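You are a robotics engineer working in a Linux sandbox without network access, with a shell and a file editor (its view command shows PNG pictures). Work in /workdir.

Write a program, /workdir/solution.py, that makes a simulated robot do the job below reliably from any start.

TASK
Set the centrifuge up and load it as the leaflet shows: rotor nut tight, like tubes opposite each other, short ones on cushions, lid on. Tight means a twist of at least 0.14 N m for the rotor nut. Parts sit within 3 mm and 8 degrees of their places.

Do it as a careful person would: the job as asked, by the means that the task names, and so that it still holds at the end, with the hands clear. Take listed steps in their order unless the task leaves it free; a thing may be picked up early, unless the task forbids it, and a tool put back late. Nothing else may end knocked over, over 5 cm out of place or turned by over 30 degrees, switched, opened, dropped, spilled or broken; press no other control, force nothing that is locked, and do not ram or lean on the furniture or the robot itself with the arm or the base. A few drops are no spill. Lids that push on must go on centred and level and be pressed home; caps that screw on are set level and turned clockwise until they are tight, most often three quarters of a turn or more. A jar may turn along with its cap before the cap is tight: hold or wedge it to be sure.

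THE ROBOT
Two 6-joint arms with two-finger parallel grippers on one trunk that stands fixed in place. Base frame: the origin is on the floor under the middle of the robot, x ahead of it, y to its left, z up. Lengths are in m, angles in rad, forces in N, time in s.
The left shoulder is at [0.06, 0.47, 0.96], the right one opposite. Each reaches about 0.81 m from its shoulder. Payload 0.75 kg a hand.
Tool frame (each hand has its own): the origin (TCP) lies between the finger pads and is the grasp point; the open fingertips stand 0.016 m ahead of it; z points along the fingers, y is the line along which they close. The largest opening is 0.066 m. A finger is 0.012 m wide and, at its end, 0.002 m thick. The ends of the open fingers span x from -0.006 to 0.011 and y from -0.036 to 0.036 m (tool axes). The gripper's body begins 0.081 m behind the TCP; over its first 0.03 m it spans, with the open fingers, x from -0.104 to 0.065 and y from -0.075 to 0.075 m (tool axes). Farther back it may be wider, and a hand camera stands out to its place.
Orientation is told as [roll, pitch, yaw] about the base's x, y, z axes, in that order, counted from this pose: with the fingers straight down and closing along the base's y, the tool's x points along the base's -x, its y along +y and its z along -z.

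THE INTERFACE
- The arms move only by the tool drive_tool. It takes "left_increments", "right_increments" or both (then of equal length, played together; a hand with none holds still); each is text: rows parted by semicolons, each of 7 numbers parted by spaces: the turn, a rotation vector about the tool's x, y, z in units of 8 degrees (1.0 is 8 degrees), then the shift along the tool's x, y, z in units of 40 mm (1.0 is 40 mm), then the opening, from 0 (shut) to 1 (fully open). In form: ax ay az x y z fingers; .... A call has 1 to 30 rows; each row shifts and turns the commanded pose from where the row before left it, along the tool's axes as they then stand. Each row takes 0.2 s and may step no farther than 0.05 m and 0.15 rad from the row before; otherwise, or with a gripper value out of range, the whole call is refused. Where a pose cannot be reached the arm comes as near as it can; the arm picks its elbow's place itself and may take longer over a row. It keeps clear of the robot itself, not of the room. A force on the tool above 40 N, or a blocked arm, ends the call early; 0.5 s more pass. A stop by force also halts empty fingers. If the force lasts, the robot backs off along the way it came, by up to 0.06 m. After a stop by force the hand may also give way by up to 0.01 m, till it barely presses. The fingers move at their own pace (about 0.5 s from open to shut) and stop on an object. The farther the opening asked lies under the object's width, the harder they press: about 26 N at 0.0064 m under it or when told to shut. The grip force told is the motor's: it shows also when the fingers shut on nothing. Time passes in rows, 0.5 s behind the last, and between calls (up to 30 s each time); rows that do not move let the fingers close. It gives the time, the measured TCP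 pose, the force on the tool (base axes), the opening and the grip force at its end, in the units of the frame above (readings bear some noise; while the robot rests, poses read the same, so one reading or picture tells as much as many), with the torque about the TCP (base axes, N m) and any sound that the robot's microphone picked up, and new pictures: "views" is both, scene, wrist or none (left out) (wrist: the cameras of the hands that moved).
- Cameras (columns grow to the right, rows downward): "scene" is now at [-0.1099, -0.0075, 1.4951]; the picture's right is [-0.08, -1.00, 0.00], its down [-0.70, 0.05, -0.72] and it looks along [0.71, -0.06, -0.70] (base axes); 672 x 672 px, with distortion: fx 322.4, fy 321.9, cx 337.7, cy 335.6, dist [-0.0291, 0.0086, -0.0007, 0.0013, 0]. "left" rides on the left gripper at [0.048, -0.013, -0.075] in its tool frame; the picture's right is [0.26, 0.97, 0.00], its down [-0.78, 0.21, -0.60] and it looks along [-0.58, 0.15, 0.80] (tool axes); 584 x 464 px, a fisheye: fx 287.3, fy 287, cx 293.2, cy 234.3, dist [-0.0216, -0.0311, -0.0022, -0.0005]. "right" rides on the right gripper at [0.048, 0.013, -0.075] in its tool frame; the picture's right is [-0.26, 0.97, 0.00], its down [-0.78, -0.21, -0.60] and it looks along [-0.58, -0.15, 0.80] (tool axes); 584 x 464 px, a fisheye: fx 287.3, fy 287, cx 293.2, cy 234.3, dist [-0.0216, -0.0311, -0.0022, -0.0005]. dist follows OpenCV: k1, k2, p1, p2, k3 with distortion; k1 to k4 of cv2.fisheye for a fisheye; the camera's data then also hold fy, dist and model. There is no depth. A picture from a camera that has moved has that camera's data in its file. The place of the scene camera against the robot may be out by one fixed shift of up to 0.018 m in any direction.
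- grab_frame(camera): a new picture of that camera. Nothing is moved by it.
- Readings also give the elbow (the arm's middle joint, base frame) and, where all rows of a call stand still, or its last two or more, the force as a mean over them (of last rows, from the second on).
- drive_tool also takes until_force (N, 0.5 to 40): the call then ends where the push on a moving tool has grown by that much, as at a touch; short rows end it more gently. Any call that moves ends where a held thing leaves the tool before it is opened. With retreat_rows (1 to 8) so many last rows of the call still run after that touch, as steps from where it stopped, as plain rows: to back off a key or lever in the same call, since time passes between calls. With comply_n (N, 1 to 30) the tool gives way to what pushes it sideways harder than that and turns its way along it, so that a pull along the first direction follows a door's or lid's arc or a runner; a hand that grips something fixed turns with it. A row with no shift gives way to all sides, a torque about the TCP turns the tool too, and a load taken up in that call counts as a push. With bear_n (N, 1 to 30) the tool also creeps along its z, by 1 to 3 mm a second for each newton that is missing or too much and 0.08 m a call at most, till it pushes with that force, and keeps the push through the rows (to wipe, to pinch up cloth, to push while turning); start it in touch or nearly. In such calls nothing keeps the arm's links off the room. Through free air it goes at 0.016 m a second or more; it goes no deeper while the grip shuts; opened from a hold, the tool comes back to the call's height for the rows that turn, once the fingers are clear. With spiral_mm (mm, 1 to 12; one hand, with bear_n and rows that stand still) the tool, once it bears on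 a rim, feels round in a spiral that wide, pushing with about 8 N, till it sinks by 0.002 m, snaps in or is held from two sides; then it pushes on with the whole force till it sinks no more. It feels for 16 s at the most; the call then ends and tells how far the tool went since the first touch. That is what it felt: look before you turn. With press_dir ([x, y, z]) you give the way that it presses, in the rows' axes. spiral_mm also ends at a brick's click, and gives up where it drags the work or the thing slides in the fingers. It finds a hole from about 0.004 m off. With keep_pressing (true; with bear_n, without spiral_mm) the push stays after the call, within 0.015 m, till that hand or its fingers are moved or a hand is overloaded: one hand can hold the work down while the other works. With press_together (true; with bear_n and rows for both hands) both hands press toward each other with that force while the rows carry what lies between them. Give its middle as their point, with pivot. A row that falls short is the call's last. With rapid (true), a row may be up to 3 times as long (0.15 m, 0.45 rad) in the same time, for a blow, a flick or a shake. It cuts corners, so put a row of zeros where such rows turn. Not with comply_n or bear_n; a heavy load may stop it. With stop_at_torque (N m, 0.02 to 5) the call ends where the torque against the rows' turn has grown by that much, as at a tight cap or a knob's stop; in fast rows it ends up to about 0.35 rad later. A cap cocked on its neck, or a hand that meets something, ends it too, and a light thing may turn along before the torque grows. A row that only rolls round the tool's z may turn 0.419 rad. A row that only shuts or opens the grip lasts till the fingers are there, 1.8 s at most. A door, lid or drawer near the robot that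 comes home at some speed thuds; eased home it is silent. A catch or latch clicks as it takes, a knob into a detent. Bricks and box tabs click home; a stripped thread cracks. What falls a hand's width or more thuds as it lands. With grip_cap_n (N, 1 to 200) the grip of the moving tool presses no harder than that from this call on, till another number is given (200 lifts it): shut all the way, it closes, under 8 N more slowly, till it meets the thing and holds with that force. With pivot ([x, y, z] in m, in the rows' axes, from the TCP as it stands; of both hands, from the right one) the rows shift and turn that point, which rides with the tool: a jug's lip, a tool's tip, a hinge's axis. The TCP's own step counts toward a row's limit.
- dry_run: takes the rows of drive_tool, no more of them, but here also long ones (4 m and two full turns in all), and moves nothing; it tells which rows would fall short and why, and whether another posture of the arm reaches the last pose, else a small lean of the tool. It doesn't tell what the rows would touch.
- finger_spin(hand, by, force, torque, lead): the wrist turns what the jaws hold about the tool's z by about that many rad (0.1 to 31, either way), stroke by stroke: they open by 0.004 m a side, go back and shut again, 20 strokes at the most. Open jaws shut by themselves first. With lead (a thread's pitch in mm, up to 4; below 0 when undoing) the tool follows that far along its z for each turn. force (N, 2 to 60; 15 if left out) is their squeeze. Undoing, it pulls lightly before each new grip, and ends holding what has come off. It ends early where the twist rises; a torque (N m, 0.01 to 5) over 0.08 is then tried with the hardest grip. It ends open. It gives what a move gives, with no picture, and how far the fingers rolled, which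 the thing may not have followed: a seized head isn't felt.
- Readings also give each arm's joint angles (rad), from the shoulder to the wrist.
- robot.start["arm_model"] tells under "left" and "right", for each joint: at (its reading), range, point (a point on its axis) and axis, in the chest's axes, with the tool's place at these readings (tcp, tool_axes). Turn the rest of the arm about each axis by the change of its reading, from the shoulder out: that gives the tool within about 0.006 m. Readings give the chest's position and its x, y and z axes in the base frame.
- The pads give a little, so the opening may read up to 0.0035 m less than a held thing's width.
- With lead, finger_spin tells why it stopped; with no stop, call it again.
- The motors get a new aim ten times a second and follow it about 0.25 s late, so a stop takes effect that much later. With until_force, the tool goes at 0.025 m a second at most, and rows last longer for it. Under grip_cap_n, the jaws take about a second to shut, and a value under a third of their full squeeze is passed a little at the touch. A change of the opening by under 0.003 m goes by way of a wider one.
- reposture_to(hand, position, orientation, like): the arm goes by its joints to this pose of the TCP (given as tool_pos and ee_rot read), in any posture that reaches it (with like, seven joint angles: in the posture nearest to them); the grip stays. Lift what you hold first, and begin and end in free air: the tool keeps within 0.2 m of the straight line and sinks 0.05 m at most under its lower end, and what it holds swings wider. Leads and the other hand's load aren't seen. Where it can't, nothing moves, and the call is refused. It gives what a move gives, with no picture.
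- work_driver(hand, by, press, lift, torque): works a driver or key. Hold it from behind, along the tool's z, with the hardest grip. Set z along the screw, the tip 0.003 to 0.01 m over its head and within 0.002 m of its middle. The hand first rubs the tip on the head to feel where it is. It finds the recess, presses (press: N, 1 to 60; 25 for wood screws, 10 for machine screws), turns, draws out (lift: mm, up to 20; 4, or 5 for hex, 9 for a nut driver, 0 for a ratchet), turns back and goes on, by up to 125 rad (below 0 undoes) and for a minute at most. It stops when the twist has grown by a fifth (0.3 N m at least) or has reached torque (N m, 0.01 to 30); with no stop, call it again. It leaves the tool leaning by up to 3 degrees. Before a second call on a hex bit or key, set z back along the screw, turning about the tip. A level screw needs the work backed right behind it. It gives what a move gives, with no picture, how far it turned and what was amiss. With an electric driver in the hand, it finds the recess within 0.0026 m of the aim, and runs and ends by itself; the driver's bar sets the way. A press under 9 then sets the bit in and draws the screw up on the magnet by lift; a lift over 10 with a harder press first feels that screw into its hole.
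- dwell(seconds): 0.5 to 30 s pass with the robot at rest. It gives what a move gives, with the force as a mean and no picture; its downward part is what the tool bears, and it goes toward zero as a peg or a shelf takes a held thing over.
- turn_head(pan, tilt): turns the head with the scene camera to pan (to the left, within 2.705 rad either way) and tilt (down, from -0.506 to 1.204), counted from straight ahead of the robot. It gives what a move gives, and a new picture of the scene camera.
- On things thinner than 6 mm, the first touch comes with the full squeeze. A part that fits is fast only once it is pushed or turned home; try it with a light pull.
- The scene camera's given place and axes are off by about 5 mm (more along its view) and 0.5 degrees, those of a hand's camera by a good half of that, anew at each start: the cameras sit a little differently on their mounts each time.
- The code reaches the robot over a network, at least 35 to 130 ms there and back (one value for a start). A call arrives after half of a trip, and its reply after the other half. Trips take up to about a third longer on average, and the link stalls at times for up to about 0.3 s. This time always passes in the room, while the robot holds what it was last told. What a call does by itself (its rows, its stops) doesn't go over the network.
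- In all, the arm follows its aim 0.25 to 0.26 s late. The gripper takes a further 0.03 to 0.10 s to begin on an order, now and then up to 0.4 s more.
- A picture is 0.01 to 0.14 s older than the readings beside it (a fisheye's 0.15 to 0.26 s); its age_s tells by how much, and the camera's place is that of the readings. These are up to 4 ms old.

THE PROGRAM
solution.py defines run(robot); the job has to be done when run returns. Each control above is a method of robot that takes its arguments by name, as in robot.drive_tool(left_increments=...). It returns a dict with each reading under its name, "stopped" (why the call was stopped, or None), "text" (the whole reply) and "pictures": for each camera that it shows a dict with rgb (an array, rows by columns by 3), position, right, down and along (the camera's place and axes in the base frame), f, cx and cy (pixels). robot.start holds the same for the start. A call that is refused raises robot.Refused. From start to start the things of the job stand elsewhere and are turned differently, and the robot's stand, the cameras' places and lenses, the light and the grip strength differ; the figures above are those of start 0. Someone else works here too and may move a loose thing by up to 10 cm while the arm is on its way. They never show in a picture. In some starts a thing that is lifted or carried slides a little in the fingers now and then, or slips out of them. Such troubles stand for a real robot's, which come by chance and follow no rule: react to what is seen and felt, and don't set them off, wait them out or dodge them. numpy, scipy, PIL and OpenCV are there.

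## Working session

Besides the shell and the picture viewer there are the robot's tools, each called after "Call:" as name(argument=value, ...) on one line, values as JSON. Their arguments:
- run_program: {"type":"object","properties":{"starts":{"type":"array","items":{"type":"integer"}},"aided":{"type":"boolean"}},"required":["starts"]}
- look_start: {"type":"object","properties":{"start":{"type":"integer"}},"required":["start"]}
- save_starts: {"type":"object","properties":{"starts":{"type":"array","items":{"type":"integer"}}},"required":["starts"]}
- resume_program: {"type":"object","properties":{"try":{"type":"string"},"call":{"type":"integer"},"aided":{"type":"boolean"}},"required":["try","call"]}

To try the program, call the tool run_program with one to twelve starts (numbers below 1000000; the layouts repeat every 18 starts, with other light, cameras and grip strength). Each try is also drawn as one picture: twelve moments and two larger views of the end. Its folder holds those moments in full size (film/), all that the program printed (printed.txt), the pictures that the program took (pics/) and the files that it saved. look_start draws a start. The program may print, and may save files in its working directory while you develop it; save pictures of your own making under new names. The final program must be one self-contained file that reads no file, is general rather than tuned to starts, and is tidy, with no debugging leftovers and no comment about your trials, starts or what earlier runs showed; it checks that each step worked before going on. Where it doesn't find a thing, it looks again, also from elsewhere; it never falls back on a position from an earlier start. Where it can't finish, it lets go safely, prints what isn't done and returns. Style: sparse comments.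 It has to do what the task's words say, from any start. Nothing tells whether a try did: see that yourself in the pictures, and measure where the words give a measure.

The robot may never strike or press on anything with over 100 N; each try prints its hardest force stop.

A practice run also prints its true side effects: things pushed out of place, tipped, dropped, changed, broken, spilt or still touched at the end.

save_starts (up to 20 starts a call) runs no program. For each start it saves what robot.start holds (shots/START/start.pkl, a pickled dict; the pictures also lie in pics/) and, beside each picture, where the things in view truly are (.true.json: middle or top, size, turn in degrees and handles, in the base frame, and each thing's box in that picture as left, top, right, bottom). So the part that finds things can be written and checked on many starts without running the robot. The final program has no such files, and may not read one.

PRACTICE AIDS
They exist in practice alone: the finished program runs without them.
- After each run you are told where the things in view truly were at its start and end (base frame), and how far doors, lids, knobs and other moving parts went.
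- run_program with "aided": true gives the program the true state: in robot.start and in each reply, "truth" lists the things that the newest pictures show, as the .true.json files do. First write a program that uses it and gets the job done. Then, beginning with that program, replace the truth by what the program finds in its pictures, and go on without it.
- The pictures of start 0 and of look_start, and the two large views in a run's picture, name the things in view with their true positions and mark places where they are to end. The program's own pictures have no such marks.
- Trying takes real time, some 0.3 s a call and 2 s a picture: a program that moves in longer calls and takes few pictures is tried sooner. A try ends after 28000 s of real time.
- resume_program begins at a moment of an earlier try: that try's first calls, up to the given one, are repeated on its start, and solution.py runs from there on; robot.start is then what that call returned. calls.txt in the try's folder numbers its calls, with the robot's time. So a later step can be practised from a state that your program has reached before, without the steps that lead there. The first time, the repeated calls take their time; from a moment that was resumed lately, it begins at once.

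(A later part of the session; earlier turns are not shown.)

```bash
cd /workdir; cat src/p3_things.py src/p4_arm.py
```

```text
# ---------------------------------------------------------------- the hand

STROKE, PAD = 0.066, np.array([0.0037, 0, 0.0115])
# Sections of a finger, in mm: z, the span of x, and the span of y counted outward from half the opening.
FINGER = np.array([[16.5, -1, 8.5, -0.6, 1.5], [0, -7, 12, 1, 8.6], [-18, -13.5, 15.5, 2.8, 16.3], [-36, -20, 19, 4.5, 24],
                   [-48, -24.5, 28, 5, 28], [-57, -27, 27, 6, 28], [-81, -22, 22, 6, 28]]) * MM
FINGER_EDGES = np.array([[[-2.2, -0.25, 12.0], [-24.9, 6.0, -50.8]], [[3.05, -0.63, 15.34], [0.09, -0.61, 15.48]],
                         [[15.5, 17.0, -19.4], [8.57, 2.24, 15.2]], [[0.51, 1.87, -7.15], [-14.0, 5.8, -47.5]],
                         [[6.53, 3.76, -23.7], [3.19, 1.79, -5.76]]]) * MM


def finger_outline(eye):
    found = []
    for sign in (1, -1):
        for (a, b), count in zip((FINGER_EDGES + [0, STROKE / 2, 0]) * [1, sign, 1], (20, 5, 16, 14, 10)):
            found.append(line(a, b, count, sign * DARK))
    return np.vstack(found)


def finger_hulls(opening):
    corners = np.array([[[x, y + opening / 2, z] for x in (x0, x1) for y in (y0, y1)] for z, x0, x1, y0, y1 in FINGER])
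    return [corners[i:i + 2].reshape(-1, 3) * [1, sign, 1] for i in range(len(FINGER) - 1) for sign in (1, -1)]


def body_boxes(side):
    y = 14.5 * MIRROR[side]
    return np.array([[[-24, -75, -111], [24, 75, -81]], [[24, y - 12, -98], [67, y + 12, -71]],
                     [[-104, -32, -145], [-50, 32, -103]], [[-50, -24, -145], [34, 24, -111]],
                     [[-36, -36, -235], [36, 36, -145]]]) * MM


def hand_hulls(side, opening):
    return finger_hulls(opening) + [np.array(list(itertools.product(*box.T))) for box in body_boxes(side)]


def hand_points(side, opening):
    """Points on the hand's surface, closer together toward the fingertips."""
    found = []
    for z in np.array([16.5, 11, 4, -4, -13, -23, -34, -46, -58, -70]) * MM:
        x0, x1, y0, y1 = (np.interp(-z, -FINGER[:, 0], column) for column in FINGER.T[1:])
        found += [[x, sign * (y + opening / 2), z] for x in np.linspace(x0, x1, int((x1 - x0) / 0.012) + 3)
                  for y in (y0, y1) for sign in (1, -1)]
    for low, high in body_boxes(side):
        P = np.array(list(itertools.product(*(np.linspace(a, b, int((b - a) / 0.022) + 2) for a, b in zip(low, high)))))
        found += list(P[((P == low) | (P == high)).any(1)])
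    return np.array(found)


# ---------------------------------------------------------------- the centrifuge, from its spindle's axis at the table

DECK, LEDGE, BOWL_FLOOR, BASE_TOP, SHAFT_TOP, STUD_TOP = 0.1007, 0.0944, 0.0308, 0.0418, 0.088, 0.108
RECESS, BOWL, BASE = 0.1052, 0.0969, 0.0236
BODY_MIDDLE, BODY_HALF, OVERHANG = np.array([-0.025, 0]), np.array([0.145, 0.12]), 0.025
BODY_CORNERS = np.array(list(itertools.product(*zip(BODY_MIDDLE - BODY_HALF, BODY_MIDDLE + BODY_HALF), (0, DECK))))


def rim_outline(eye):
    recess, ledge = hoop(RECESS, DECK, 90, DARK), hoop(BOWL, LEDGE, 90, DARK)
    return np.vstack([recess[recess[:, :2] @ eye[:2] < 0.9 * RECESS ** 2],
                      ledge[(ledge[:, :2] @ eye[:2] < 0.9 * BOWL ** 2) & seen_through(ledge, eye, RECESS - 2 * MM, DECK)]])


def label_outline(eye):
    corners = [[x, y, DECK] for x, y in ((-0.158, -0.1047), (-0.1184, -0.1047), (-0.1184, 0.1047), (-0.158, 0.1047))]
    return np.vstack([line(corners[i], corners[(i + 1) % 4], (8, 30)[i % 2], DARK) for i in range(4)])


def deck_outline(eye):
    return np.vstack([rim_outline(eye), label_outline(eye)])


def machine_outline(eye):
    inside = np.vstack([hoop(BOWL, BOWL_FLOOR, 90, -DARK), cylinder(eye, BASE, BOWL_FLOOR, BASE_TOP, DARK)])
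    inside = inside[seen_through(inside, eye, RECESS - 2 * MM, DECK) & seen_through(inside, eye, BOWL - 2 * MM, LEDGE)]
    return np.vstack([deck_outline(eye), inside])


def machine_gap(P):
    r, z = norm(P[:, :2]), P[:, 2]
    body = box_gap(*(abs(P[:, :2] - BODY_MIDDLE) - BODY_HALF).T, z - DECK)
    hollow = np.minimum(box_gap(r - BOWL, BOWL_FLOOR - z), box_gap(r - RECESS, LEDGE - z))
    spindle = [box_gap(r - radius, z - top) for radius, top in ((BASE, BASE_TOP), (0.0064, SHAFT_TOP), (0.003, STUD_TOP))]
    return np.min([np.maximum(body, -hollow), *spindle], 0)


# ---------------------------------------------------------------- the leaflet, from the middle of its lower edge

CARD_HALF, CARD_HEIGHT, CARD_LEAN = 0.21, 0.312, ry(20 * DEG)


def leaflet_outline(eye):
    corners = carry(CARD_LEAN, [[0, y * CARD_HALF, z * CARD_HEIGHT] for y, z in ((-1, 0), (-1, 1), (1, 1), (1, 0))])
    return np.vstack([line(corners[i], corners[(i + 1) % 4], 25, ORANGE if i == 3 else -DARK) for i in range(4)])


def leaflet_gap(P):
    x, y, z = (P @ CARD_LEAN[:3, :3]).T
    return box_gap(-x, abs(y) - CARD_HALF, z - CARD_HEIGHT)


# ---------------------------------------------------------------- the rotor, with a hole on its x axis

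HUB, HUB_TOP, LEAN = 0.0185, 0.040, 30 * DEG
ROTOR_FOOT, ROTOR_TURN = BASE_TOP + 0.010, 30 * DEG
MOUTH = move(0.0519, 0, 0.0363) @ ry(-LEAN)


def rotor_outline(eye):
    def side(point):
        return point * [1, 0, 1] - [0, point[0] * np.tan(30 * DEG), 0], point + [0, point[0] * np.tan(30 * DEG), 0]

    crest, skirt = carry(MOUTH, [[0.0196, 0, 0], [0.0196, 0, -0.014]])
    found = [hoop(HUB, HUB_TOP, 36, ANY)]
    for k in range(6):
        facet = rz(k * 60 * DEG)
        local = carry(inv(facet), eye)
        x, _, z = carry(inv(MOUTH), local)
        pieces = [line(*side(np.array([0.0059, 0, HUB_TOP])), 3, ANY)]
        if x > 0.0196:
            pieces.append(line(*side(skirt), 14, BLUE))
        elif z > 0.01:
            pieces.append(line(*side(crest), 14, BLUE))
        if z > 0.35 * norm(local - pos(MOUTH)):
            hole = placed(MOUTH, hoop(0.0102, 0, 24, ANY))
            pieces.append(hole[~behind(hole, local, HUB + MM, 0.02, HUB_TOP)])
        found.append(placed(facet, np.vstack(pieces)))
    return np.vstack(found)


def rotor_gap(P):
    r, z = norm(P[:, :2]), P[:, 2]
    out = np.max(abs(P[:, :2] @ [[1, 0.5, -0.5], [0, 0.866, 0.866]]), 1)
    funnel = np.maximum((z - MOUTH[2, 3] - (out - MOUTH[0, 3]) * np.tan(LEAN)) * np.cos(LEAN), z - 0.046)
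    return np.minimum(np.max([funnel, out - 0.076, -z], 0), np.max([r - HUB, z - HUB_TOP, -z], 0))


# ---------------------------------------------------------------- the trays

TRAY_HALF, TRAY_FLOOR, TRAY_RIM, HOLDER_TOP, CUP = np.array([0.155, 0.125]), 0.004, 0.010, 0.028, 0.0108
HOLDERS = move(0.128, np.linspace(-0.1, 0.1, 6), 0)


def tray_outline(eye):
    corners = [[x * TRAY_HALF[0], y * TRAY_HALF[1], TRAY_RIM] for x, y in ((-1, -1), (1, -1), (1, 1), (-1, 1))]
    return np.vstack([line(corners[i], corners[(i + 1) % 4], 25, ORANGE) for i in range(4)]
                     + [placed(T, hoop(CUP, HOLDER_TOP, 12, DARK)) for T in HOLDERS])


def tray_gap(P):
    rim = box_gap(abs((abs(P[:, :2]) - TRAY_HALF).max(1) + 2 * MM) - 2 * MM, P[:, 2] - TRAY_RIM)
    off = np.hypot(P[:, 0] - HOLDERS[0][0, 3], P[:, 1] - np.clip(P[:, 1] - wrap(P[:, 1] - 0.02, 0.04), -0.1, 0.1))
    return np.minimum(rim, box_gap(off - 0.0133, P[:, 2] - HOLDER_TOP))


def tipped(tray, outward, angles):
    """A tray rolled over one of its side edges."""
    edge = move(0, outward * TRAY_HALF[1], 0)
    T = tray @ edge @ rx(-outward * angles) @ inv(edge)
    low = carry(T, np.array([[0, TRAY_HALF[1], 0], [0, TRAY_HALF[1], TRAY_RIM], [0, 0.113, HOLDER_TOP]]) * [1, outward, 1])
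    return move(0, 0, TABLE - low[..., 2].min(-1)) @ T


def box_gap(*beyond):
    return norm(np.maximum(np.stack(beyond, -1), 0)) + np.minimum(np.max(beyond, 0), 0)


# ---------------------------------------------------------------- the parts

class Kind:
    """A sort of part: cylinders (radius, bottom, top, colour), and where the fingers take it (height, radius)."""

    def __init__(self, name, count, hue, cylinders, grip, marks=(), outline=None, lies=False, gape=0.010):
        self.name, self.count, self.hue, self.cylinders, self.lies = name, count, hue, cylinders, lies
        self.grip_height, self.grip_radius = grip
        self.opening = 2 * self.grip_radius + gape
        self.outline = outline or stack(cylinders, marks)
        self.radius, self.length = max(c[0] for c in cylinders), max(c[2] for c in cylinders)
        self.hulls = [np.vstack([hoop(r, z, 12, ANY)[:, :3] for z in (z0, z1)]) for r, z0, z1, _ in cylinders]
        self.patch = np.vstack([hull for hull, c in zip(self.hulls, cylinders) if c[3].any()])
        self.middle = np.array([0, 0, (self.patch[:, 2].min() + self.patch[:, 2].max()) / 2])

    def gap(self, P):
        if self is ROTOR:
            return rotor_gap(P)
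        r, z = norm(P[:, :2]), P[:, 2]
        return np.min([box_gap(r - radius, z - z1, z0 - z) for radius, z0, z1, _ in self.cylinders], 0)


def tube(name, hue, colour, length):
    glass, cap, tip = (0.0063, 0.002, length - 0.016, ANY), (0.0079, length - 0.016, length, colour), 0.0058

    def outline(eye):
        E, ball = stack([glass, cap])(eye), placed(along(tip * UP, eye - tip * UP), hoop(tip, 0, 24, ANY))
        return np.vstack([E[E[:, 2] > 0.008], ball[(ball[:, 2] < tip + 0.1 * MM) & ~behind(ball, eye, *cap[:3])]])

    return Kind(name, 2, hue, [glass, cap], (length - 0.007, 0.0079), outline=outline, lies=True)


KNOB = [(0.0100, 0.035, 0.0465, ANY), (0.0158, 0.0465, 0.060, DARK)]


def lid_outline(eye):
    rims = np.vstack([hoop(0.1034, 0.035, 70, ANY), hoop(0.1024, 0, 70, ANY)])
    return np.vstack([stack(KNOB)(eye), rims[~behind(rims, eye, 0.018, 0.035, 0.062)]])


RING = Kind('damper ring', 1, -41, [(0.0177, 0, 0.010, ORANGE)], (0.006, 0.0177), [(0.0077, 0.010, ANY)])
ROTOR = Kind('rotor', 1, 120, [(0.080, 0.032, 0.048, BLUE)], (0.034, HUB), outline=rotor_outline)
NUT = Kind('rotor nut', 1, None, [(0.0141, 0.0035, 0.0165, DARK)], (0.011, 0.0141),
           [(0.0078, 0.0175, ORANGE), (0.0034, 0.0175, DARK)])
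SLEEVE = Kind('sleeve', 6, 4, [(0.0092, 0.0018, 0.0573, RED), (0.0115, 0.0573, 0.066, RED)], (0.062, 0.0115),
              [(0.0082, 0.066, DARK)], lies=True)
CUSHION = Kind('cushion', 2, None, [(0.0065, 0.0007, 0.0197, DARK)], (0.017, 0.0065), lies=True, gape=0.007)
GREEN_TUBE = tube('green tube', -148, GREEN, 0.0627)
PURPLE_TUBE = tube('purple tube', 57, PURPLE, 0.0827)
YELLOW_TUBE = tube('yellow tube', -84, YELLOW, 0.0827)
LID = Kind('lid', 1, None, [(0.1034, 0, 0.035, ANY)] + KNOB, (0.054, 0.0158), outline=lid_outline)
HOLDER = Kind('cup', 0, None, [(0.0133, TRAY_FLOOR, HOLDER_TOP, DARK)], (0.020, 0.0133))
TUBES = [GREEN_TUBE, YELLOW_TUBE, PURPLE_TUBE]
KINDS = [ROTOR, SLEEVE, RING, LID, NUT, YELLOW_TUBE, PURPLE_TUBE, GREEN_TUBE, CUSHION]


def collar_outline(eye):
    E = SLEEVE.outline(eye)
    return E[E[:, 2] > 0.06]


class Part:
    """Something on the table; one that has sunk into a cup knows the number of its tray."""

    def __init__(self, kind, T, tray=None):
        self.kind, self.T, self.tray, self.seated = kind, T, tray, False

    def middle(self):
        return carry(self.T, self.kind.middle)

    def lying(self):
        return axis(self.T)[2] < 0.7

    def hulls(self):
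        return [carry(self.T, hull) for hull in self.kind.hulls]

    def outline(self, eye):
        """What a resting part is found by: of a standing tube, the cap alone."""
        E = self.kind.outline(eye)
        return E[E[:, 6:].any(1)] if self.kind in TUBES and not self.lying() else E


# ---------------------------------------------------------------- an arm

# What the readings miss: joint offsets, the joints' give under gravity, the fingers' place on the wrist, the shoulder's.
ERROR_SPREAD = np.concatenate([[0.04] * 6, [0.03] * 6, spread(0.5, 1.5), [3 * MM] * 3])


def gravity(side, q):
    m = MIRROR[side]
    upper, fore = np.sin(q[..., 1] + CRANK), np.sin(q[..., 1] + q[..., 2])
    elbow = rz(m * q[..., 0]) @ ry(q[..., 1] + q[..., 2])
    moment = np.cross(axis(forward(side, q)), -UP)
    pitch, roll, bend = ((moment * a).sum(-1) for a in (elbow[..., :3, 1], m * axis(elbow), (elbow @ rz(m * q[..., 3]))[..., :3, 1]))
    return np.stack([0 * fore, 0.55 * upper + 0.35 * fore + 0.1 * pitch, 0.75 * fore + 0.25 * pitch, roll, bend, 0 * fore], -1)


def true_pose(side, q, errors):
    return move(errors[18:]) @ forward(side, q + errors[:6] + errors[6:12] * gravity(side, q)) @ twist(errors[12:18])


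SAG = np.array([0, -1.9, -0.4, -0.3, -0.3, 0]) * DEG
PLAY = np.array([0.2, 1.1, 0.4, 0.15, 0.22, 0.12]) * DEG


def rates(pose, q):
    """How a pose turns and shifts, in its own axes, with each joint."""
    T = pose(q + 1e-6 * np.eye(7, 6, -1))
    return untwist(inv(T[0]) @ T[1:]).T / 1e-6


class Arm:
    def __init__(self, robot, side):
        self.robot, self.side, self.twin = robot, side, None
        self.errors, self.fix, self.sightings = np.zeros(21), np.eye(4), []
        self.grip, self.held, self.hold, self.source, self.white = 1.0, None, None, None, 1.0
        self.read(robot.start)
        self.order, self.taut, self.bias = self.q.copy(), np.zeros(6), np.zeros(6)
        self.told_mount = self.mount = inv(forward(side, self.q)) @ View(robot.start['pictures'][side]).T

    def read(self, reply):
        side, T = self.side, move(reply[self.side + '_tool_pos'])
        T[:3, :3] = Rotation.from_euler('xyz', reply[side + '_ee_rot']).as_matrix()
        q = np.delete(reply[side + '_joint angles'], 2)
        J = rates(lambda q: forward(side, q), q) / spread(0.04, 0.1)[:, None]
        miss = untwist(inv(forward(side, q)) @ T @ ry(np.pi)) / spread(0.04, 0.1)
        self.q = q + np.linalg.solve(J.T @ J + np.eye(6) / (0.04 * DEG) ** 2, J.T @ miss)
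        self.opening, self.force = reply[side + '_opening'], np.array(reply[side + '_ft_force'])
        self.torque = np.array(reply[side + '_wrist_torque'])
        if self.held:
            self.held.T = self.pose() @ self.hold

    def pose(self, q=None):
        return self.fix @ true_pose(self.side, self.q if q is None else q, self.errors)

    def correct(self, motion):
        self.fix = motion @ self.fix
        if self.held:
            self.held.T = self.pose() @ self.hold

    def joints(self, T):
        e = self.errors
        q = ideal = inverse(self.side, move(-e[18:]) @ inv(self.fix) @ T @ inv(twist(e[12:18])))
        for _ in range(2):
            q = ideal - e[:6] - e[6:12] * gravity(self.side, q)
        q[..., 2] = np.where(ideal[..., 2] < CRANK + 0.05, np.minimum(q[..., 2], ideal[..., 2]), q[..., 2])
        return q

    def forearm(self, q):
        elbow = move(SHOULDER[self.side]) @ rz(MIRROR[self.side] * q[..., 0]) @ ry(q[..., 1]) @ move(UPPER)
        return carry(elbow @ ry(q[..., 2]), np.linspace([0, 0, 0], [0, 0, FORE], 7))

    def hulls(self):
        cube = np.array(list(itertools.product((-0.035, 0.035), repeat=3)))
        return ([carry(self.pose(), hull) for hull in hand_hulls(self.side, self.opening)]
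                + [(self.forearm(self.q)[:, None] + cube).reshape(-1, 3)])

    def look(self):
        view = View(self.robot.grab_frame(camera=self.side)['pictures'][self.side], self.white)
        self.q = inverse(self.side, view.T @ inv(self.told_mount))
        view.T = self.mount
        view.paint(view.blind, finger_hulls(self.opening), 2)
        view.arm, view.T = self, self.pose() @ self.mount
        return view

    def find_mount(self):
        """Finds the camera's place on the hand from the open fingers' edges."""
        view = View(self.robot.grab_frame(camera=self.side)['pictures'][self.side])
        view.T, shifts = self.told_mount, steps(9 * MM, MM)
        T = search([view], finger_outline, np.eye(4), grid(0, 0, 0, shifts, shifts, shifts))
        T, matched = fit([view], finger_outline, T, spread(0.25, 3), about=view.T, prior=np.eye(4))
        self.mount = inv(T) @ self.told_mount
        return matched

    def call(self, control, **arguments):
        reply = getattr(self.robot, control)(**arguments)
        for arm in (self, self.twin):
            arm.read(reply)
            arm.order = arm.q if reply['stopped'] else arm.order
        return reply

    def dropped(self):
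        return self.held is not None and self.opening < self.held.kind.grip_radius

    def carry_on(self, stopped):
        """Takes up the commands again after a stop, and checks that the fingers still hold their part."""
        if stopped:
            for arm in (self, self.twin):
                arm.reposture(arm.q)
        if self.dropped():
            raise Trouble('the %s slipped out of the fingers' % self.held.kind.name)
        return stopped

    def drive(self, rows, **options):
        """Plays rows of turns and shifts. Returns why the arm stopped early, or None."""
        text = '; '.join(' '.join('%.6f' % v for v in (*row / np.repeat([8 * DEG, 0.04], 3), self.grip)) for row in rows)
        reply = self.call('drive_tool', **{self.side + '_increments': text}, **options)
        stopped = reply['stopped'] or ('out of reach' if 'out of reach' in reply['text'] else None)
        if stopped or 'sound' in reply['text'] or 'bear_n' in options: note('TEXT', self.side, stopped, [l for l in reply['text'].split('\n') if not l.startswith(('left', 'right', 'chest', 'head', 'clock'))], self.force)  #D
        return self.carry_on(stopped or 'bear_n' in options)

    def send(self, orders):
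        """Plays commanded joint angles, one to a row."""
        for i in range(0, len(orders), 30):
            T = forward(self.side, np.vstack([self.order, *orders[i:i + 30]]))
            rows = untwist(inv(T[:-1]) @ T[1:])
            self.order = orders[i:i + 30][-1]
            stopped = self.drive(rows, rapid=bool((norm(rows[:, :3]) > 0.145).any() or (norm(rows[:, 3:]) > 0.048).any()))
            if stopped:
                return stopped
        return None

    def lead(self, q):
        """How far the command must lie ahead of the joints for their sag, their friction and the load."""
        return SAG * gravity(self.side, q) + self.taut * PLAY + self.bias

    def reposture(self, q):
        """Gives the arm its command outright, which is more exact than rows are."""
        self.taut = np.sign(np.round((q - self.q) / (0.06 * DEG)))
        order = np.clip(q + self.lead(q), LOW - 0.03, HIGH + 0.015)
        T = forward(self.side, order) @ ry(np.pi)
        try:
            reply = self.call('reposture_to', hand=self.side, position=pos(T).tolist(), like=np.insert(order, 2, 0).tolist(),
                              orientation=Rotation.from_matrix(T[:3, :3]).as_euler('xyz').tolist())
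        except self.robot.Refused as refusal:
            note('REFUSED', refusal)  #D
            return None if q is self.q else self.send(list(np.linspace(self.order, order, 4)[1:]))
        self.order = self.order if reply['stopped'] else order
        if reply['stopped'] or 'sound' in reply['text']: note('TEXT', self.side, reply['stopped'], [l for l in reply['text'].split('\n') if not l.startswith(('left', 'right', 'chest', 'head', 'clock'))], self.force)  #D
        return reply['stopped']

    def slacken(self):
        self.bias = np.zeros(6)
        self.reposture(self.q)

    def bear(self, direction, force, **options):
        self.drive(np.zeros((1 if options else 15, 6)), bear_n=force, press_dir=(direction @ self.pose()[:3, :3]).tolist(), **options)

    def follow(self, path, speed=1.0):
        """Goes through joint angles, easing in and out, and leads each joint by its sag and its friction."""
        orders = [self.order]
        for a, b in zip([self.q, *path], path):
            moving = abs(b - a) > 0.05 * DEG
            self.taut, before = np.where(moving, np.sign(b - a), self.taut), self.taut
            orders.append(np.where(moving & (self.taut != before), a + self.lead(b) - 0.2 * self.taut * PLAY, orders[-1]))
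            orders.append(np.where(moving, b + self.lead(b), orders[-1]))
        fine = np.vstack([orders[0]] + [np.linspace(a, b, 5)[1:] for a, b in zip(orders, orders[1:])])
        T = forward(self.side, fine)
        d = untwist(inv(T[:-1]) @ T[1:])
        effort = np.max([norm(d[:, :3]) / 0.125, norm(d[:, 3:]) / 0.04, abs(np.diff(fine, axis=0)).max(1) / 0.14], 0)
        effort = np.concatenate([[0], np.cumsum(effort / np.tile(np.repeat([1, speed], 4), len(path)) + 1e-9)])
        count = int(np.ceil(effort[-1]))
        pace = np.ones(count) if count < 4 else np.concatenate([[0.4, 0.8], np.ones(count - 2), [0.65, 0.3]])
        marks = np.cumsum(pace) / pace.sum() * effort[-1]
        rows = list(np.column_stack([np.interp(marks, effort, column) for column in fine.T]))
        return self.send(rows + rows[-1:])

    def glide(self, *poses, speed=0.6):
        """Takes the tool along straight lines."""
        way = [self.pose()]
        for T in poses:
            start, step = way[-1], untwist(inv(way[-1]) @ T)
            way += [start @ twist(step * s) for s in np.linspace(0, 1, int(norm(step[3:]) / 0.02 + norm(step[:3]) / 0.2) + 2)[1:]]
        path = np.clip(self.joints(np.array(way[1:])), LOW, HIGH)
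        if not self.follow(path, speed):
            self.bias = self.bias + 0.5 * np.clip(path[-1] - self.q, -DEG, DEG)

    def nudge(self, T, gain=0.35):
        """One small step to a tool pose; what the joints fall short is added to their lead."""
        q = np.clip(self.joints(T), LOW, HIGH)
        stopped = self.carry_on(self.reposture(q))
        self.bias = self.bias + gain * (q - self.q)
        return stopped

    def settle(self, goal, leeway, stride=0.012):
        """Nudges the tool down to a pose, till the pads are within some leeway of theirs or get no nearer."""
        away = [np.inf] * 3
        for attempt in range(9):
            miss = untwist(inv(goal @ move(PAD)) @ self.pose() @ move(PAD))
            note('   settle', six(twist(miss)), self.force)  #D
            away.append(norm(miss[3:]))
            if norm(miss / leeway) < 1.2 + 0.2 * attempt:
                break
            if away[-1] > max(0.8 * away[-4], 3 * MM):
                return self.slacken()
            above = self.pose()[2, 3] - goal[2, 3]
            self.nudge(move(max(above - stride, 0) * UP) @ goal)

    def jaws(self, opening):
        self.grip = float(np.clip(opening / STROKE, 0, 1))
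        return self.send([self.order] * 2)
```

```bash
cd /workdir; cat src/p5_bench.py src/p6_plan.py
```

```text
# ---------------------------------------------------------------- what stands on the table

def likeness(view, kind, T):
    """How well the best blob of a picture fits a part in a pose, and that blob."""
    middle = carry(T, kind.middle)
    blobs = view.blobs(kind.hue)
    if not blobs or view.at(view.blind, view.project(middle)):
        return 0.0, None
    expected = Blob(view.project(carry(T, kind.patch)))
    size = np.linalg.norm(expected.axes)
    leeway = view.f[0] * (0.012 + 0.005 / norm(middle - pos(view.T))) + 0.15 * size
    misfits = [(norm(b.middle - expected.middle) / leeway) ** 2
               + (np.linalg.norm(b.axes - expected.axes) / (0.16 * size + 0.5)) ** 2 for b in blobs]
    return np.exp(-min(misfits)) * min(1, size / 8), blobs[int(np.argmin(misfits))]


class Bench:
    def __init__(self):
        self.machine, self.leaflet, self.trays, self.parts = Part(None, None), None, [], []
        self.missed = []

    def all(self, kind, seated=False):
        return [p for p in self.parts if p.kind is kind and p.seated == seated]

    def lacks(self, kind):
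        return sum(p.kind is kind for p in self.parts) < kind.count

    def floor(self, points):
        """The height of the surface under points."""
        height = np.zeros(np.shape(points)[:-1])
        for tray in self.trays:
            height[(abs(carry(inv(tray), points)[..., :2]) < TRAY_HALF).all(-1)] = TRAY_FLOOR
        P = carry(inv(self.machine.T), points)[..., :2]
        height[(abs(P - BODY_MIDDLE) < BODY_HALF).all(-1)] = DECK
        height[norm(P) < BOWL] = SHAFT_TOP if self.all(ROTOR, True) else BOWL_FLOOR
        return TABLE + height

    def off_wall(self, points):
        """How far points are from the wall along the right end of the table."""
        return points[..., 1] - self.machine.T[1, 3] + HALF_TABLE

    def gap(self, points, without=(), limit=0.03):
        """How far points are from everything but the table top, up to a limit."""
        P = np.reshape(points, (-1, 3))
        gap = np.minimum(np.minimum(box_gap(P[:, 0] - 0.17, P[:, 2] - 0.9), self.off_wall(P)), limit)
        if self.leaflet is not None:
            gap = np.minimum(gap, leaflet_gap(carry(inv(self.leaflet), P)))
        low = np.flatnonzero(P[:, 2] < TABLE + 0.165 + limit)
        solids = ([(self.machine.T, 0.24, machine_gap)] + [(tray, 0.2, tray_gap) for tray in self.trays]
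                  + [(p.T, np.hypot(p.kind.radius, p.kind.length), p.kind.gap) for p in self.parts if p not in without])
        P = P[low]
        squares = (P ** 2).sum(1)
        for T, reach, solid in solids:
            near = squares - 2 * P @ pos(T) + pos(T) @ pos(T) < (reach + limit) ** 2
            if near.any():
                gap[low[near]] = np.minimum(gap[low[near]], solid(carry(inv(T), P[near])))
        return gap.reshape(np.shape(points)[:-1])

    def casing(self, eye):
        """What shows of the centrifuge itself."""
        return deck_outline(eye) if self.all(ROTOR, True) else machine_outline(eye)

    def rotor_showing(self, eye):
        E, T = rotor_outline(eye), inv(self.machine.T) @ self.all(ROTOR, True)[0].T
        return E[seen_through(placed(T, E), carry(T, eye), RECESS - 2 * MM, DECK)]

    def landmark(self, eye):
        """The outline that the seats are found by: the centrifuge's, then that of its rim and its rotor."""
        for rotor in self.all(ROTOR, True):
            T = inv(self.machine.T) @ rotor.T
            return np.vstack([rim_outline(eye), placed(T, self.rotor_showing(carry(inv(T), eye)))])
        return machine_outline(eye)

    def rotor_turn(self):
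        return heading(inv(self.machine.T) @ self.all(ROTOR, True)[0].T)

    def turn_rotor(self, by):
        """The rotor turns freely on the spindle and takes its load along."""
        M, rotor = self.machine.T, self.all(ROTOR, True)[0]
        rotor.T = M @ move(0, 0, ROTOR_FOOT) @ rz(self.rotor_turn() + by)
        for part in (p for p in self.parts if p.seated and p.kind.lies):
            part.T = M @ rz(by) @ inv(M) @ part.T

    def in_sight(self, view, part):
        return (not view.at(view.blind, view.project(part.middle()))
                and self.gap(np.linspace(part.middle(), pos(view.T), 60), [part]).min() > 0)

    def shaded(self, point, eyes):
        """Whether the centrifuge's casing hides a point on the table from each of some places."""
        share = np.clip((TABLE + DECK - point[2]) / np.maximum(eyes[..., 2:] - point[2], MM), 0, 1)
        crossing = carry(inv(self.machine.T), point + share * (eyes - point))[..., :2]
        return (abs(crossing - BODY_MIDDLE) < BODY_HALF).all(-1) & (self.floor(point) < TABLE + TRAY_RIM)

    def unhidden(self, view, part):
        """A picture without the places where other things stand in front of a part."""
        def away(thing):
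            return norm(thing.middle() - pos(view.T))

        hulls = [hull for p in self.parts if p is not part and p.kind.radius < 0.05 and away(p) < away(part) for hull in p.hulls()]
        if machine_gap(carry(inv(self.machine.T), np.linspace(pos(part.T), pos(view.T), 40))).min() < 0 and not self.aboard(part):
            hulls.append(carry(self.machine.T, BODY_CORNERS))
        if part.kind is CUSHION:
            hulls += [hull for tray in self.trays for hull in carry(tray @ HOLDERS, hoop(CUP, HOLDER_TOP, 12, ANY)[:, :3])]
        return view.without(hulls)

    def aboard(self, part):
        return self.floor(part.middle()) > TABLE + TRAY_RIM

    def forget(self, part):
        self.parts.remove(part)
        self.missed.append(part)

    def in_the_open(self, point, eye, room):
        gaps = self.gap(point + np.linspace(0, 0.04, 9)[:, None] * unit(eye - point), self.all(ROTOR, True))
        return gaps[0] > room and gaps.min() > -2 * MM

    def guesses(self, view, blob, kind):
        """Poses in which a part could rest so as to show as a blob."""
        rests = [(kind.middle[2], [np.eye(4)])]
        if kind.lies:
            rests.append((kind.radius, rz(np.arange(12 if kind.length > 0.03 else 6) * 30 * DEG) @ ry(np.pi / 2)))
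        for (height, turns), floor in itertools.product(rests, (0, TRAY_FLOOR, BOWL_FLOOR, SHAFT_TOP, DECK)):
            P = view.on_level(blob.middle, TABLE + floor + height)
            size = blob.area * (norm(P - pos(view.T)) / view.f[0]) ** 2 / (np.ptp(kind.patch[:, 0]) * np.ptp(kind.patch, axis=0)[1:])
            if (size.max() > 0.4 and size.min() < 2 and abs(self.floor(P) - TABLE - floor) < MM and TABLE_EDGE < P[0] < 0.85
                    and self.in_the_open(P, pos(view.T), min(kind.grip_radius, height) / 2)):
                for R in turns:
                    T = move(P) @ R @ move(-kind.middle)
                    yield move(P - view.on_level(Blob(view.project(carry(T, kind.patch))).middle, P[2])) @ T

    def find(self, views, kind, least):
        """Adds the parts of a kind that the pictures show and that are not yet known."""
        known = [(view, *likeness(view, p.kind, p.T)) for view in views for p in self.parts if p.kind.hue == kind.hue]
        used, options = {b for view, score, blob in known if score > 0.1 for b in view.within(blob, kind.hue)}, []
        for view in views:
            for blob in view.blobs(kind.hue):
                guesses = [] if blob in used else [(likeness(view, kind, T)[0], T) for T in self.guesses(view, blob, kind)]
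                guesses.sort(key=lambda guess: -guess[0] * (1 + axis(guess[1])[2]))
                options += [(T, [likeness(v, kind, T) for v in views]) for score, T in guesses[:3] if score > 0.25]
        fallen = 0.75 if any(p.kind is kind for p in self.missed) else 0.45
        while options:
            scores = [sum(s for s, blob in marks if blob not in used) * (1 if axis(T)[2] > 0.5 else fallen) for T, marks in options]
            T, marks = options.pop(int(np.argmax(scores)))
            if max(scores) < least * (1 if self.lacks(kind) else 1 + 0.1 * len(views)):
                break
            part = Part(kind, T)
            seen = [(v, blob) for v, (s, blob) in zip(views, marks) if s > 0.1 and blob not in used]
            used |= {b for view, blob in seen for b in view.within(blob, kind.hue)}
            matched = self.refine(sorted((v for v, _ in seen), key=lambda v: norm(pos(v.T) - pos(T)))[:3], part, 6 * MM)
            part.score = max(scores), matched  #D
            misled = sum(p.kind is kind and norm(p.middle() - part.middle()) < 0.012 for p in self.missed)
            if matched > (0.55 if kind is CUSHION and part.lying() else 0.3) and misled < 3 and self.gap(part.middle(), self.all(ROTOR, True)) > 2 * MM:
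                self.parts.append(part)
                note('found', kind.name, len(views), six(part.T), np.round(part.score, 2))  #D

    def refine(self, views, part, reach):
        """Fits a resting part to pictures. Returns the share of its outline that was matched."""
        kind, about, shifts = part.kind, move(part.middle()), steps(reach, max(reach / 6, 1.5 * MM))
        if part.lying():
            turns = steps(1.5 if kind is CUSHION else np.pi, 0.1)
            part.T = search(views, kind.outline, part.T, grid(0, 0, turns, shifts[::2], shifts[::2], 0), about)
        elif kind is not ROTOR and axis(part.T)[2] > np.cos(8 * DEG):
            part.T = about @ move(-kind.middle)
        turns = steps(0.52, 0.08) if kind is ROTOR else 0
        T = search(views, part.outline, part.T, grid(0, 0, turns, shifts, shifts, 0), about)
        sway = 5 if kind is ROTOR else 0 if kind in TUBES or part.lying() else 1.5
        part.T, matched = fit(views, part.outline, T, spread([sway, sway, 10], [5, 5, 1.5]), move(carry(T, kind.middle)))
        if len(views) == 1 and kind.radius < 0.05:
            self.ground(part, pos(views[0].T))
        return matched

    def ground(self, part, eye):
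        """One picture tells the distance badly: slides a part along the line of sight onto the surface under it."""
        middle, kind = part.middle(), part.kind
        drop = middle[2] - self.floor(middle) - (kind.radius if part.lying() else kind.middle[2])
        if abs(drop) < 0.012 and not self.aboard(part):
            part.T = move(np.clip(drop, -5 * MM, 5 * MM) * (middle - eye) / max(eye[2] - middle[2], 0.05)) @ part.T


# ---------------------------------------------------------------- choosing grips, ways and viewpoints

TILTS, TURNS = steps(130 * DEG, 5 * DEG), np.arange(24) * 15 * DEG
EASY, HOPELESS = 5, 45
GAPE, CARRY_HEIGHT = 0.010, TABLE + 0.14
TIPPING = np.arange(15) * 10 * DEG


class Seat:
    """A part's place on a host. Heights count up its axis: the rims that it passes on its way in, where it is let go,
    and how far in it must have got by then. Seated, it is out of sight up to sunk."""

    def __init__(self, kind, host, local, rims, release, enough, sunk=0.0, gape=0.008):
        self.kind, self.host, self.local, self.part = kind, host, local, None
        self.rims, self.release, self.enough, self.sunk, self.gape = rims, release, enough, sunk, gape

    def pose(self, height=0.0):
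        return self.host.T @ self.local @ move(0, 0, height)

    def offset(self, part):
        return pos(inv(self.pose()) @ part.T)

    def catches(self, part):
        """Whether a part that falls from where it is may land in the seat. A cushion could not be seen there."""
        x, y, height = self.offset(part)
        return np.hypot(x, y) < 0.02 and height < self.rims[0] + (0.004 if self.kind is CUSHION else 0.1)

    def showing(self, height):
        def outline(eye):
            E = self.kind.outline(eye)
            E[:, 6:] *= self.kind is not CUSHION
            return E[E[:, 2] + height > self.sunk - MM] if self.sunk else E
        return outline


class Stopover(Seat):
    """A place to stand a part on for a while."""

    def __init__(self, kind, point):
        super().__init__(kind, Part(None, move(point)), np.eye(4), (0.0,), -0.007, 0.006, gape=0.022)

    def catches(self, part):
        return False


class Bed(Stopover):
    """A place to lay a fallen part down on, turned so that it can be taken by its top."""


def first(option):
    return option[0]


def raised(T, floor):
    """Tool poses, lifted a little where the fingertips would touch a surface."""
    tips = carry(T, finger_hulls(0.02)[0][:4])[..., 2].min(-1)
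    return move(0, 0, np.clip(floor + 2 * MM - tips, 0, 4 * MM)) @ T


def grips(kind):
    """The tool in a part's frame, for all tilts about the line of the pads and all turns round the part."""
    return raised(move(0, 0, kind.grip_height) @ rz(TURNS) @ ry(np.pi - TILTS[:, None]) @ move(-PAD), 0)


def awkward(kind):
    """A cost for each tilt of the grip: the hand's camera should see a slim part a little from the side."""
    tilts = TILTS[:, None] / DEG - 22 * kind.lies
    return np.minimum((tilts / 45) ** 2, 2.9) + (tilts < -6 - 6 * kind.lies)


def strain(q, care=1.0):
    """The cost of a posture. With more care it shuns the stretched arm, which steers badly."""
    nearness, spare_reach = np.minimum(q - LOW, HIGH - q), 2 * FORE * (1 - np.cos((q[..., 2] - CRANK) / 2))
    cost = (3 * np.exp(-np.maximum(nearness, 0) / 0.08).sum(-1) + care * np.exp(-spare_reach / 0.009)
            + 0.1 * abs(q[..., 3]) + 0.05 * abs(q[..., 5]))
    return np.where(nearness.min(-1) > 0, cost, np.inf)


def standoff(T):
    """The pose from which the camera sees a grip's place from clear above everything."""
    back = T @ move(0, 0, -0.1 / np.maximum(-axis(T)[..., 2], 0.6))
    return move(0, 0, np.maximum(0.02, CARRY_HEIGHT + 0.02 - back[..., 2, 3])) @ back


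class Planner:
    def __init__(self, bench):
        self.bench, self.failed, self.barred = bench, [], lambda points: np.zeros(len(points), bool)

    def crowding(self, arm, poses, opening, without):
        """Grows from 0 to 10 as the hand's margin to its surroundings is used up."""
        P = hand_points(arm.side, opening)
        margin = 3 * MM + 0.08 * np.minimum(0.0165 - P[:, 2], 0.12)
        W = carry(poses, P)
        gap = np.minimum(self.bench.gap(W, without, 0.013), W[..., 2] - TABLE + 2 * MM)
        return 10 * np.maximum(1 - gap / margin, 0).max(-1) ** 2

    def cost(self, arm, stages, opening, without=(), extra=0.0, care=1.0):
        cost = np.max([strain(arm.joints(T), care) for T in stages], 0) + extra
        for T in stages:
            hopeful = cost < HOPELESS
            if hopeful.any():
                cost[hopeful] += self.crowding(arm, T[hopeful], opening, without)
        return cost

    def grasps(self, part):
        T = part.T @ grips(part.kind)
        return raised(T, self.bench.floor(part.middle())) if part.lying() else T

    def pick_costs(self, arm, part, without=()):
        T = self.grasps(part)
        extra = (0.3 * strain(arm.joints(move(0, 0, 0.06) @ T)) + np.where(axis(T)[..., 2] < -0.2, 0, np.inf)
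                 + 30 * np.maximum(abs(T[..., 2, 1]) - abs(axis(part.T)[2]) * 0.2, 0) ** 2)
        for view in (move(0, 0, 0.028) @ T, standoff(T)):
            extra += 5 * self.bench.shaded(part.middle(), pos(view @ arm.mount))
        extra += 1000 * np.maximum(0.012 - self.bench.off_wall(carry(standoff(T), np.vstack(hand_hulls(arm.side, 0)[-5:]))).min(-1), 0)
        for failed in self.failed:
            extra += 3 * np.exp(-(norm(pos(T @ arm.mount) - pos(failed @ arm.mount)) / 0.04) ** 2)
        if part.kind is ROTOR:
            extra[:, abs(wrap(TURNS + 90 * DEG, 60 * DEG)) > DEG] = np.inf
        return self.cost(arm, [T], part.kind.opening, [part, *without], extra)

    def hold_costs(self, arm, seat, holds, without):
        stages = [seat.pose(height) @ holds for height in (max(seat.release, 0), seat.rims[0] + 0.02)]
        upturned = np.where(axis(stages[0])[..., 2] < -0.2, 0, np.inf)
        return self.cost(arm, stages, 2 * seat.kind.grip_radius + seat.gape, without, upturned, 10)

    def put_costs(self, arm, seat, without):
        """What each grip will cost at a seat, where the part may be turned about its axis."""
        if isinstance(seat, Bed):
            return awkward(seat.kind) * 0.1
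        period = 4 if seat.kind is ROTOR else 1
        cost = self.hold_costs(arm, seat, grips(seat.kind), without).reshape(len(TILTS), -1, period).min(1)
        return np.tile(cost, len(TURNS) // period) + awkward(seat.kind)

    def grip(self, arm, part, seat, inertia=0.05):
        """The cost and the tool pose of the best grip that takes a part to a seat."""
        T = self.grasps(part)
        cost = self.pick_costs(arm, part) + self.put_costs(arm, seat, [part])
        best = np.unravel_index(np.argmin(cost + inertia * abs(arm.joints(T) - arm.q).sum(-1)), cost.shape)
        return cost[best], T[best]

    def spin(self, arm, seat):
        """The cost and the turn about its axis with which the held part is best put in its seat."""
        spins = rz(TURNS[::4] if seat.kind is ROTOR else TURNS)
        cost = self.hold_costs(arm, seat, spins @ inv(arm.hold), [arm.held])
        best = np.argmin(cost + 0.05 * abs(arm.joints(seat.pose() @ spins @ inv(arm.hold)) - arm.q).sum(-1))
        return cost[best], spins[best]

    def stopovers(self, part, deck=True):
        """Free places on the table, on the trays and on the corners of the centrifuge."""
        bench, M = self.bench, self.bench.machine.T
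        front = max(tray[0, 3] for tray in bench.trays) - TRAY_HALF[0]
        P = pos(grid(0, 0, 0, front + np.arange(0.01, 0.37, 0.02), M[1, 3] + steps(0.52, 0.02), 0))
        P = P[(abs(P[:, 1] - M[1, 3]) > np.where(P[:, 0] > M[0, 3], 0.25, 0.17)) & (norm(P - part.middle() * [1, 1, 0]) > 0.13)]
        P = P[~self.barred(P)]
        P[:, 2] = bench.floor(P)
        points = []
        for side in (P[:, 1] > M[1, 3], P[:, 1] < M[1, 3]):
            room = (bench.gap(P + 0.008 * UP, [part], part.kind.radius + 0.06) - 0.03 * norm(P - [0.42, M[1, 3], TABLE])) * side
            for _ in range(6):
                if room.max() > part.kind.radius:
                    points.append(P[room.argmax()])
                    room[norm(P - points[-1]) < 0.08] = 0
        if deck and part.kind.radius < 0.02:
            corners = carry(M, [[x, y, DECK] for x in (-0.094, 0.094) for y in (-0.094, 0.094)])
            points += list(corners[bench.gap(corners + 0.022 * UP, [part]) > 0.02])
        return [Stopover(part.kind, point) for point in points]

    def relay(self, arms, part, onward=None, deck=True):
        """The cost, arm, part and place of the best move to somewhere from which a part is handier."""
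        picks, options = {arm: self.pick_costs(arm, part) for arm in arms}, [(np.inf, None, part, None)]
        for place in self.stopovers(part, deck):
            there = Part(part.kind, place.pose())
            for arm in (a for a in arms if picks[a].min() < min(options, key=first)[0]):
                now = (picks[arm] + self.put_costs(arm, place, [part])).min()
                if now < min(options, key=first)[0]:
                    later = min((self.pick_costs(a, there, [part]) + (onward[a] if onward else awkward(part.kind))).min() for a in arms)
                    options.append((max(now, later) + 0.2 * min(now, later), arm, part, place))
        return min(options, key=first)

    def clearing(self, arms, part):
        """The best move of a neighbour that is in the way of taking a part."""
        near = [p for p in self.bench.parts if not p.seated and p is not part and norm(p.middle() - part.middle()) < 0.16]
        tables = {arm: self.pick_costs(arm, part, near) + awkward(part.kind) + 0.02 * np.minimum(self.pick_costs(arm, part), 99) for arm in arms}
        arm = min(arms, key=lambda a: tables[a].min())
        T = self.grasps(part).reshape(-1, 4, 4)[tables[arm].argmin()]
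        hand = carry(T, hand_points(arm.side, part.kind.opening))
        gap, blocker = min([(p.kind.gap(carry(inv(p.T), hand)).min(), p) for p in near] + [(0.01, None)], key=first)
        if blocker is None:
            return np.inf, None, part, None
        cost, *rest = self.relay(arms, blocker, deck=False)
        return max(cost, tables[arm].min()), *rest

    def turning(self, arms, part):
        """The best move that takes a fallen part from above and lays it down handier."""
        cost, arm = min(((self.pick_costs(arm, part).min(), arm) for arm in arms), key=first)
        points = [pos(place.pose()) for place in self.stopovers(part, False)]
        if not points:
            return np.inf, None, part, None
        room = self.bench.gap(np.array(points) + 0.008 * UP, [part], 0.07)
        return cost, arm, part, Bed(part.kind, points[np.argmin(0.1 * norm(points - SHOULDER[arm.side]) - room)])

    def face(self, arms, cushion):
        """Either end of a fallen cushion may count as its top."""
        ends = [cushion.T, cushion.T @ move(0, 0, CUSHION.length) @ rx(np.pi)]
        costs = [min((self.pick_costs(arm, Part(CUSHION, T), [cushion]) + awkward(CUSHION))[abs(TILTS) < 1.1].min() for arm in arms) for T in ends]
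        cushion.T = ends[np.argmin(costs)]

    def tables(self, arms, seats):
        """The loose parts for some seats, the cost by part, seat and arm, and the cost of each grip at the seats."""
        parts = [p for p in self.bench.parts if not p.seated and any(p.kind is seat.kind for seat in seats)]
        for cushion in (p for p in parts if p.kind is CUSHION and p.lying()):
            self.face(arms, cushion)
        picks = {(arm, part): self.pick_costs(arm, part) for arm in arms for part in parts}
        puts = {(arm, seat): self.put_costs(arm, seat, parts) for arm in arms for seat in seats}
        return parts, np.array([[[(picks[arm, part] + puts[arm, seat]).min() if part.kind is seat.kind else np.inf
                                  for arm in arms] for seat in seats] for part in parts]), puts

    def easiest_pair(self, arms, seats):
        """Which two opposite seats are filled most easily."""
        _, costs, puts = self.tables(arms, seats)
        relayed = np.array([min(puts[arm, seat].min() for arm in arms) for seat in seats]) + 3
        costs = np.minimum(costs.min(2), relayed) ** 2
        note('pairs', costs ** 0.5)  #D
        return int(np.argmin(np.minimum(costs[0, :3] + costs[-1, 3:], costs[-1, :3] + costs[0, 3:])))

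    def next_move(self, arms, seats):
        """The arm, part and place of the easiest move that brings the filling of some seats nearer."""
        parts, costs, puts = self.tables(arms, seats)
        match = [[part.kind is not seat.kind for seat in seats] for part in parts]
        pairs = zip(*linear_sum_assignment(np.minimum(costs.min(2), 15) + 100 * np.array(match)))
        i, j = min(((i, j) for i, j in pairs if not match[i][j]), key=lambda pair: costs[pair].min())
        if parts[i].tray is not None:
            return None, parts[i], seats[j]
        options = [(costs[i, j].min(), arms[costs[i, j].argmin()], parts[i], seats[j])]
        if options[0][0] > EASY:
            cost, *rest = self.relay(arms, parts[i], {arm: puts[arm, seats[j]] for arm in arms})
            options.append((cost + 3, *rest))
        if min(options, key=first)[0] > EASY + 3:
            cost, *rest = self.clearing(arms, parts[i])
            options.append((cost + 5, *rest))
            if parts[i].lying():
                cost, *rest = self.turning(arms, parts[i])
                options.append((cost + 9, *rest))
        note('options', parts[i].kind.name, pos(parts[i].T).round(3), [(round(o[0], 1), o[1] and o[1].side[0], o[2].kind.name, o[3] and pos(o[3].pose()).round(3).tolist()) for o in options])  #D
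        return self.choose(options)

    def choose(self, options):
        cost, arm, part, place = min(options, key=first)
        if cost > HOPELESS:
            self.bench.forget(options[0][2])
            raise Trouble('no hand can get at the %s' % options[0][2].kind.name)
        return arm, part, place

    def room_needed(self, arms):
        """The parts that are shut in behind the centrifuge, and the shift of it that lets a hand get at them."""
        bench, M = self.bench, self.bench.machine.T

        def cost(part):
            worse = Part(part.kind, move(2 * MM, 0, -MM) @ part.T)
            return min((self.pick_costs(arm, worse, bench.parts) + awkward(part.kind)).min() for arm in arms)

        def gap(points):
            return machine_gap(carry(inv(bench.machine.T), points)).min()

        behind_it = [p for p in bench.parts if p.middle()[0] > M[0, 3] + 0.05 and abs(p.middle()[1] - M[1, 3]) < 0.25]
        shut_in = {p: c for p, c in zip(behind_it, map(cost, behind_it)) if c > EASY + 1}
        rims = np.vstack([carry(tray, tray_outline(UP)[:, :3]) for tray in bench.trays])
        most = carry(M, BODY_CORNERS[:4])[:, 0].mean() + OVERHANG - TABLE_EDGE
        options = [(sum(shut_in.values()), [], np.zeros(3))]
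        for aside, forth in itertools.product((0, -0.028, 0.028), np.unique(np.minimum([0.02, 0.038, 0.055, 0.07, 0.085, 0.1], most))):
            shift = np.array([-forth, aside, 0])
            effort, bench.machine.T = 50 * norm(shift) + bool(aside) + (forth > most - 5 * MM), move(shift) @ M
            if (effort + (EASY - 1) * len(shut_in) < min(options, key=first)[0]
                    and gap([p.middle() for p in bench.parts]) > 0.02 and (gap(rims) > 0.01 or not aside)):
                costs = {p: max(cost(p), EASY - 1) for p in shut_in}
                options.append((effort + sum(costs.values()), [p for p in shut_in if costs[p] < shut_in[p] - 1], shift))
        bench.machine.T = M
        note('room', [p.kind.name[:4] for p in shut_in], round(most / MM), ' '.join('%.0f,%.0f:%.1f' % (*s[:2] / MM, c) for c, _, s in options), '->', min(options, key=first)[2] / MM, len(min(options, key=first)[1]))  #D
        return min(options, key=first)[1:]

    def with_tray(self, i, tray):
        """A planner for the table with one tray elsewhere or gone, and without the loose parts."""
        bench = copy.copy(self.bench)
        bench.parts = [p for p in bench.parts if p.seated]
        bench.trays = bench.trays[:i] + [tray] * (tray is not None) + bench.trays[i + 1:]
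        return Planner(bench)

    def dragging(self, arm, i, goal):
        """The best grip, in a tray's frame, by which to drag it to a pose."""
        holds = (HOLDERS[:, None, None] @ grips(HOLDER)[abs(TILTS) < 0.7]).reshape(-1, 4, 4)
        cost = sum(self.with_tray(i, T).cost(arm, [T @ holds], HOLDER.opening) for T in (self.bench.trays[i], goal))
        T = self.bench.trays[i] @ holds
        return holds[np.argmin(cost + strain(arm.joints(standoff(T))) + 3 * axis(T)[:, 2] + 5 * abs(holds[:, 1, 3]))]

    def tipping(self, arm, i, tray, outward):
        """The cost and the grip, in a tray's frame, with which it is best tipped over."""
        holds = (HOLDERS[0 if outward > 0 else -1] @ grips(HOLDER)).reshape(-1, 4, 4)
        stages = tipped(tray, outward, TIPPING)[:, None] @ holds
        jumps = np.where(abs(np.diff(arm.joints(stages), axis=0)).max((0, 2)) < 0.7, 0, np.inf)
        cost = self.with_tray(i, tray).cost(arm, stages[:1], HOLDER.opening, extra=jumps + strain(arm.joints(standoff(stages[0]))))
        cost = self.with_tray(i, None).cost(arm, stages[1:], 2 * HOLDER.grip_radius, extra=cost)
        return cost.min(), holds[cost.argmin()]

    def apart(self, arm, q, other, other_q):
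        """The gap between two arms for each of the first one's postures, against all of the other's."""
        def cloud(a, joints):
            hand = carry(a.pose(joints), hand_points(a.side, a.opening)[::7])
            return np.concatenate([hand, a.forearm(joints)], 1), np.repeat([0.01, 0.045], [hand.shape[1], 7])

        (P, r), (Q, s) = cloud(arm, np.atleast_2d(q)), cloud(other, np.atleast_2d(other_q))
        return np.array([(cdist(points, Q.reshape(-1, 3)) - r[:, None] - np.tile(s, len(Q))).min() for points in P])

    def headroom(self, arm, q):
        P = hand_points(arm.side, max(arm.opening, arm.grip * STROKE))[::2]
        if arm.held:
            P = np.vstack([P, carry(arm.hold, np.vstack(arm.held.kind.hulls))])
        W = carry(arm.pose(q), P)
        return np.minimum(self.bench.gap(W, [arm.held]), W[..., 2] - TABLE - 0.09).min(-1)

    def way(self, arm, goal):
        """Joint angles from here to a goal, arching as high as needed to clear everything."""
        s = np.linspace(0, 1, int(abs(goal - arm.q).max() / 0.06) + 4)[:, None]
        options = []
        for rise in (0, 0.08, 0.16, 0.28, 0.45):
            path = arm.q + s * (goal - arm.q) - rise * np.sqrt(4 * s * (1 - s)) * np.eye(6)[1]
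            room = self.headroom(arm, path)
            options.append((room[1:-1].min(), path[1:]))
            if options[-1][0] >= min(0.025, room[0] - MM, room[-1] - MM):
                break
        return max(options, key=first)[1]

    def viewpoints(self, arm, target, distance):
        """Postures that show a point from clear above the table, and how steeply each looks down."""
        toward = target - SHOULDER[arm.side]
        turn, tilt, roll = np.array(list(itertools.product(steps(0.6, 0.3), np.arange(-0.45, 1.3, 0.15), steps(2.6, 0.65)))).T
        R = aim(np.arctan2(toward[1], toward[0]) + turn, tilt) @ rz(roll)
        C = R @ arm.mount @ rx(0.12)
        q = arm.joints(move(target - pos(C) - distance * axis(C)) @ R)
        good = (slack(q) > 0.05) & (axis(C)[:, 2] < -0.5)
        P = carry(arm.pose(q[good]), hand_points(arm.side, STROKE)[::5])
        good[good] = ((P[..., 2].min(1) > CARRY_HEIGHT) & (self.bench.gap(P).min(1) > 0.029)
                      & (abs(P[..., 1]).max(1) < max(0.58, abs(target[1]) + 0.08)))
        return q[good], -axis(C)[good, 2]
```

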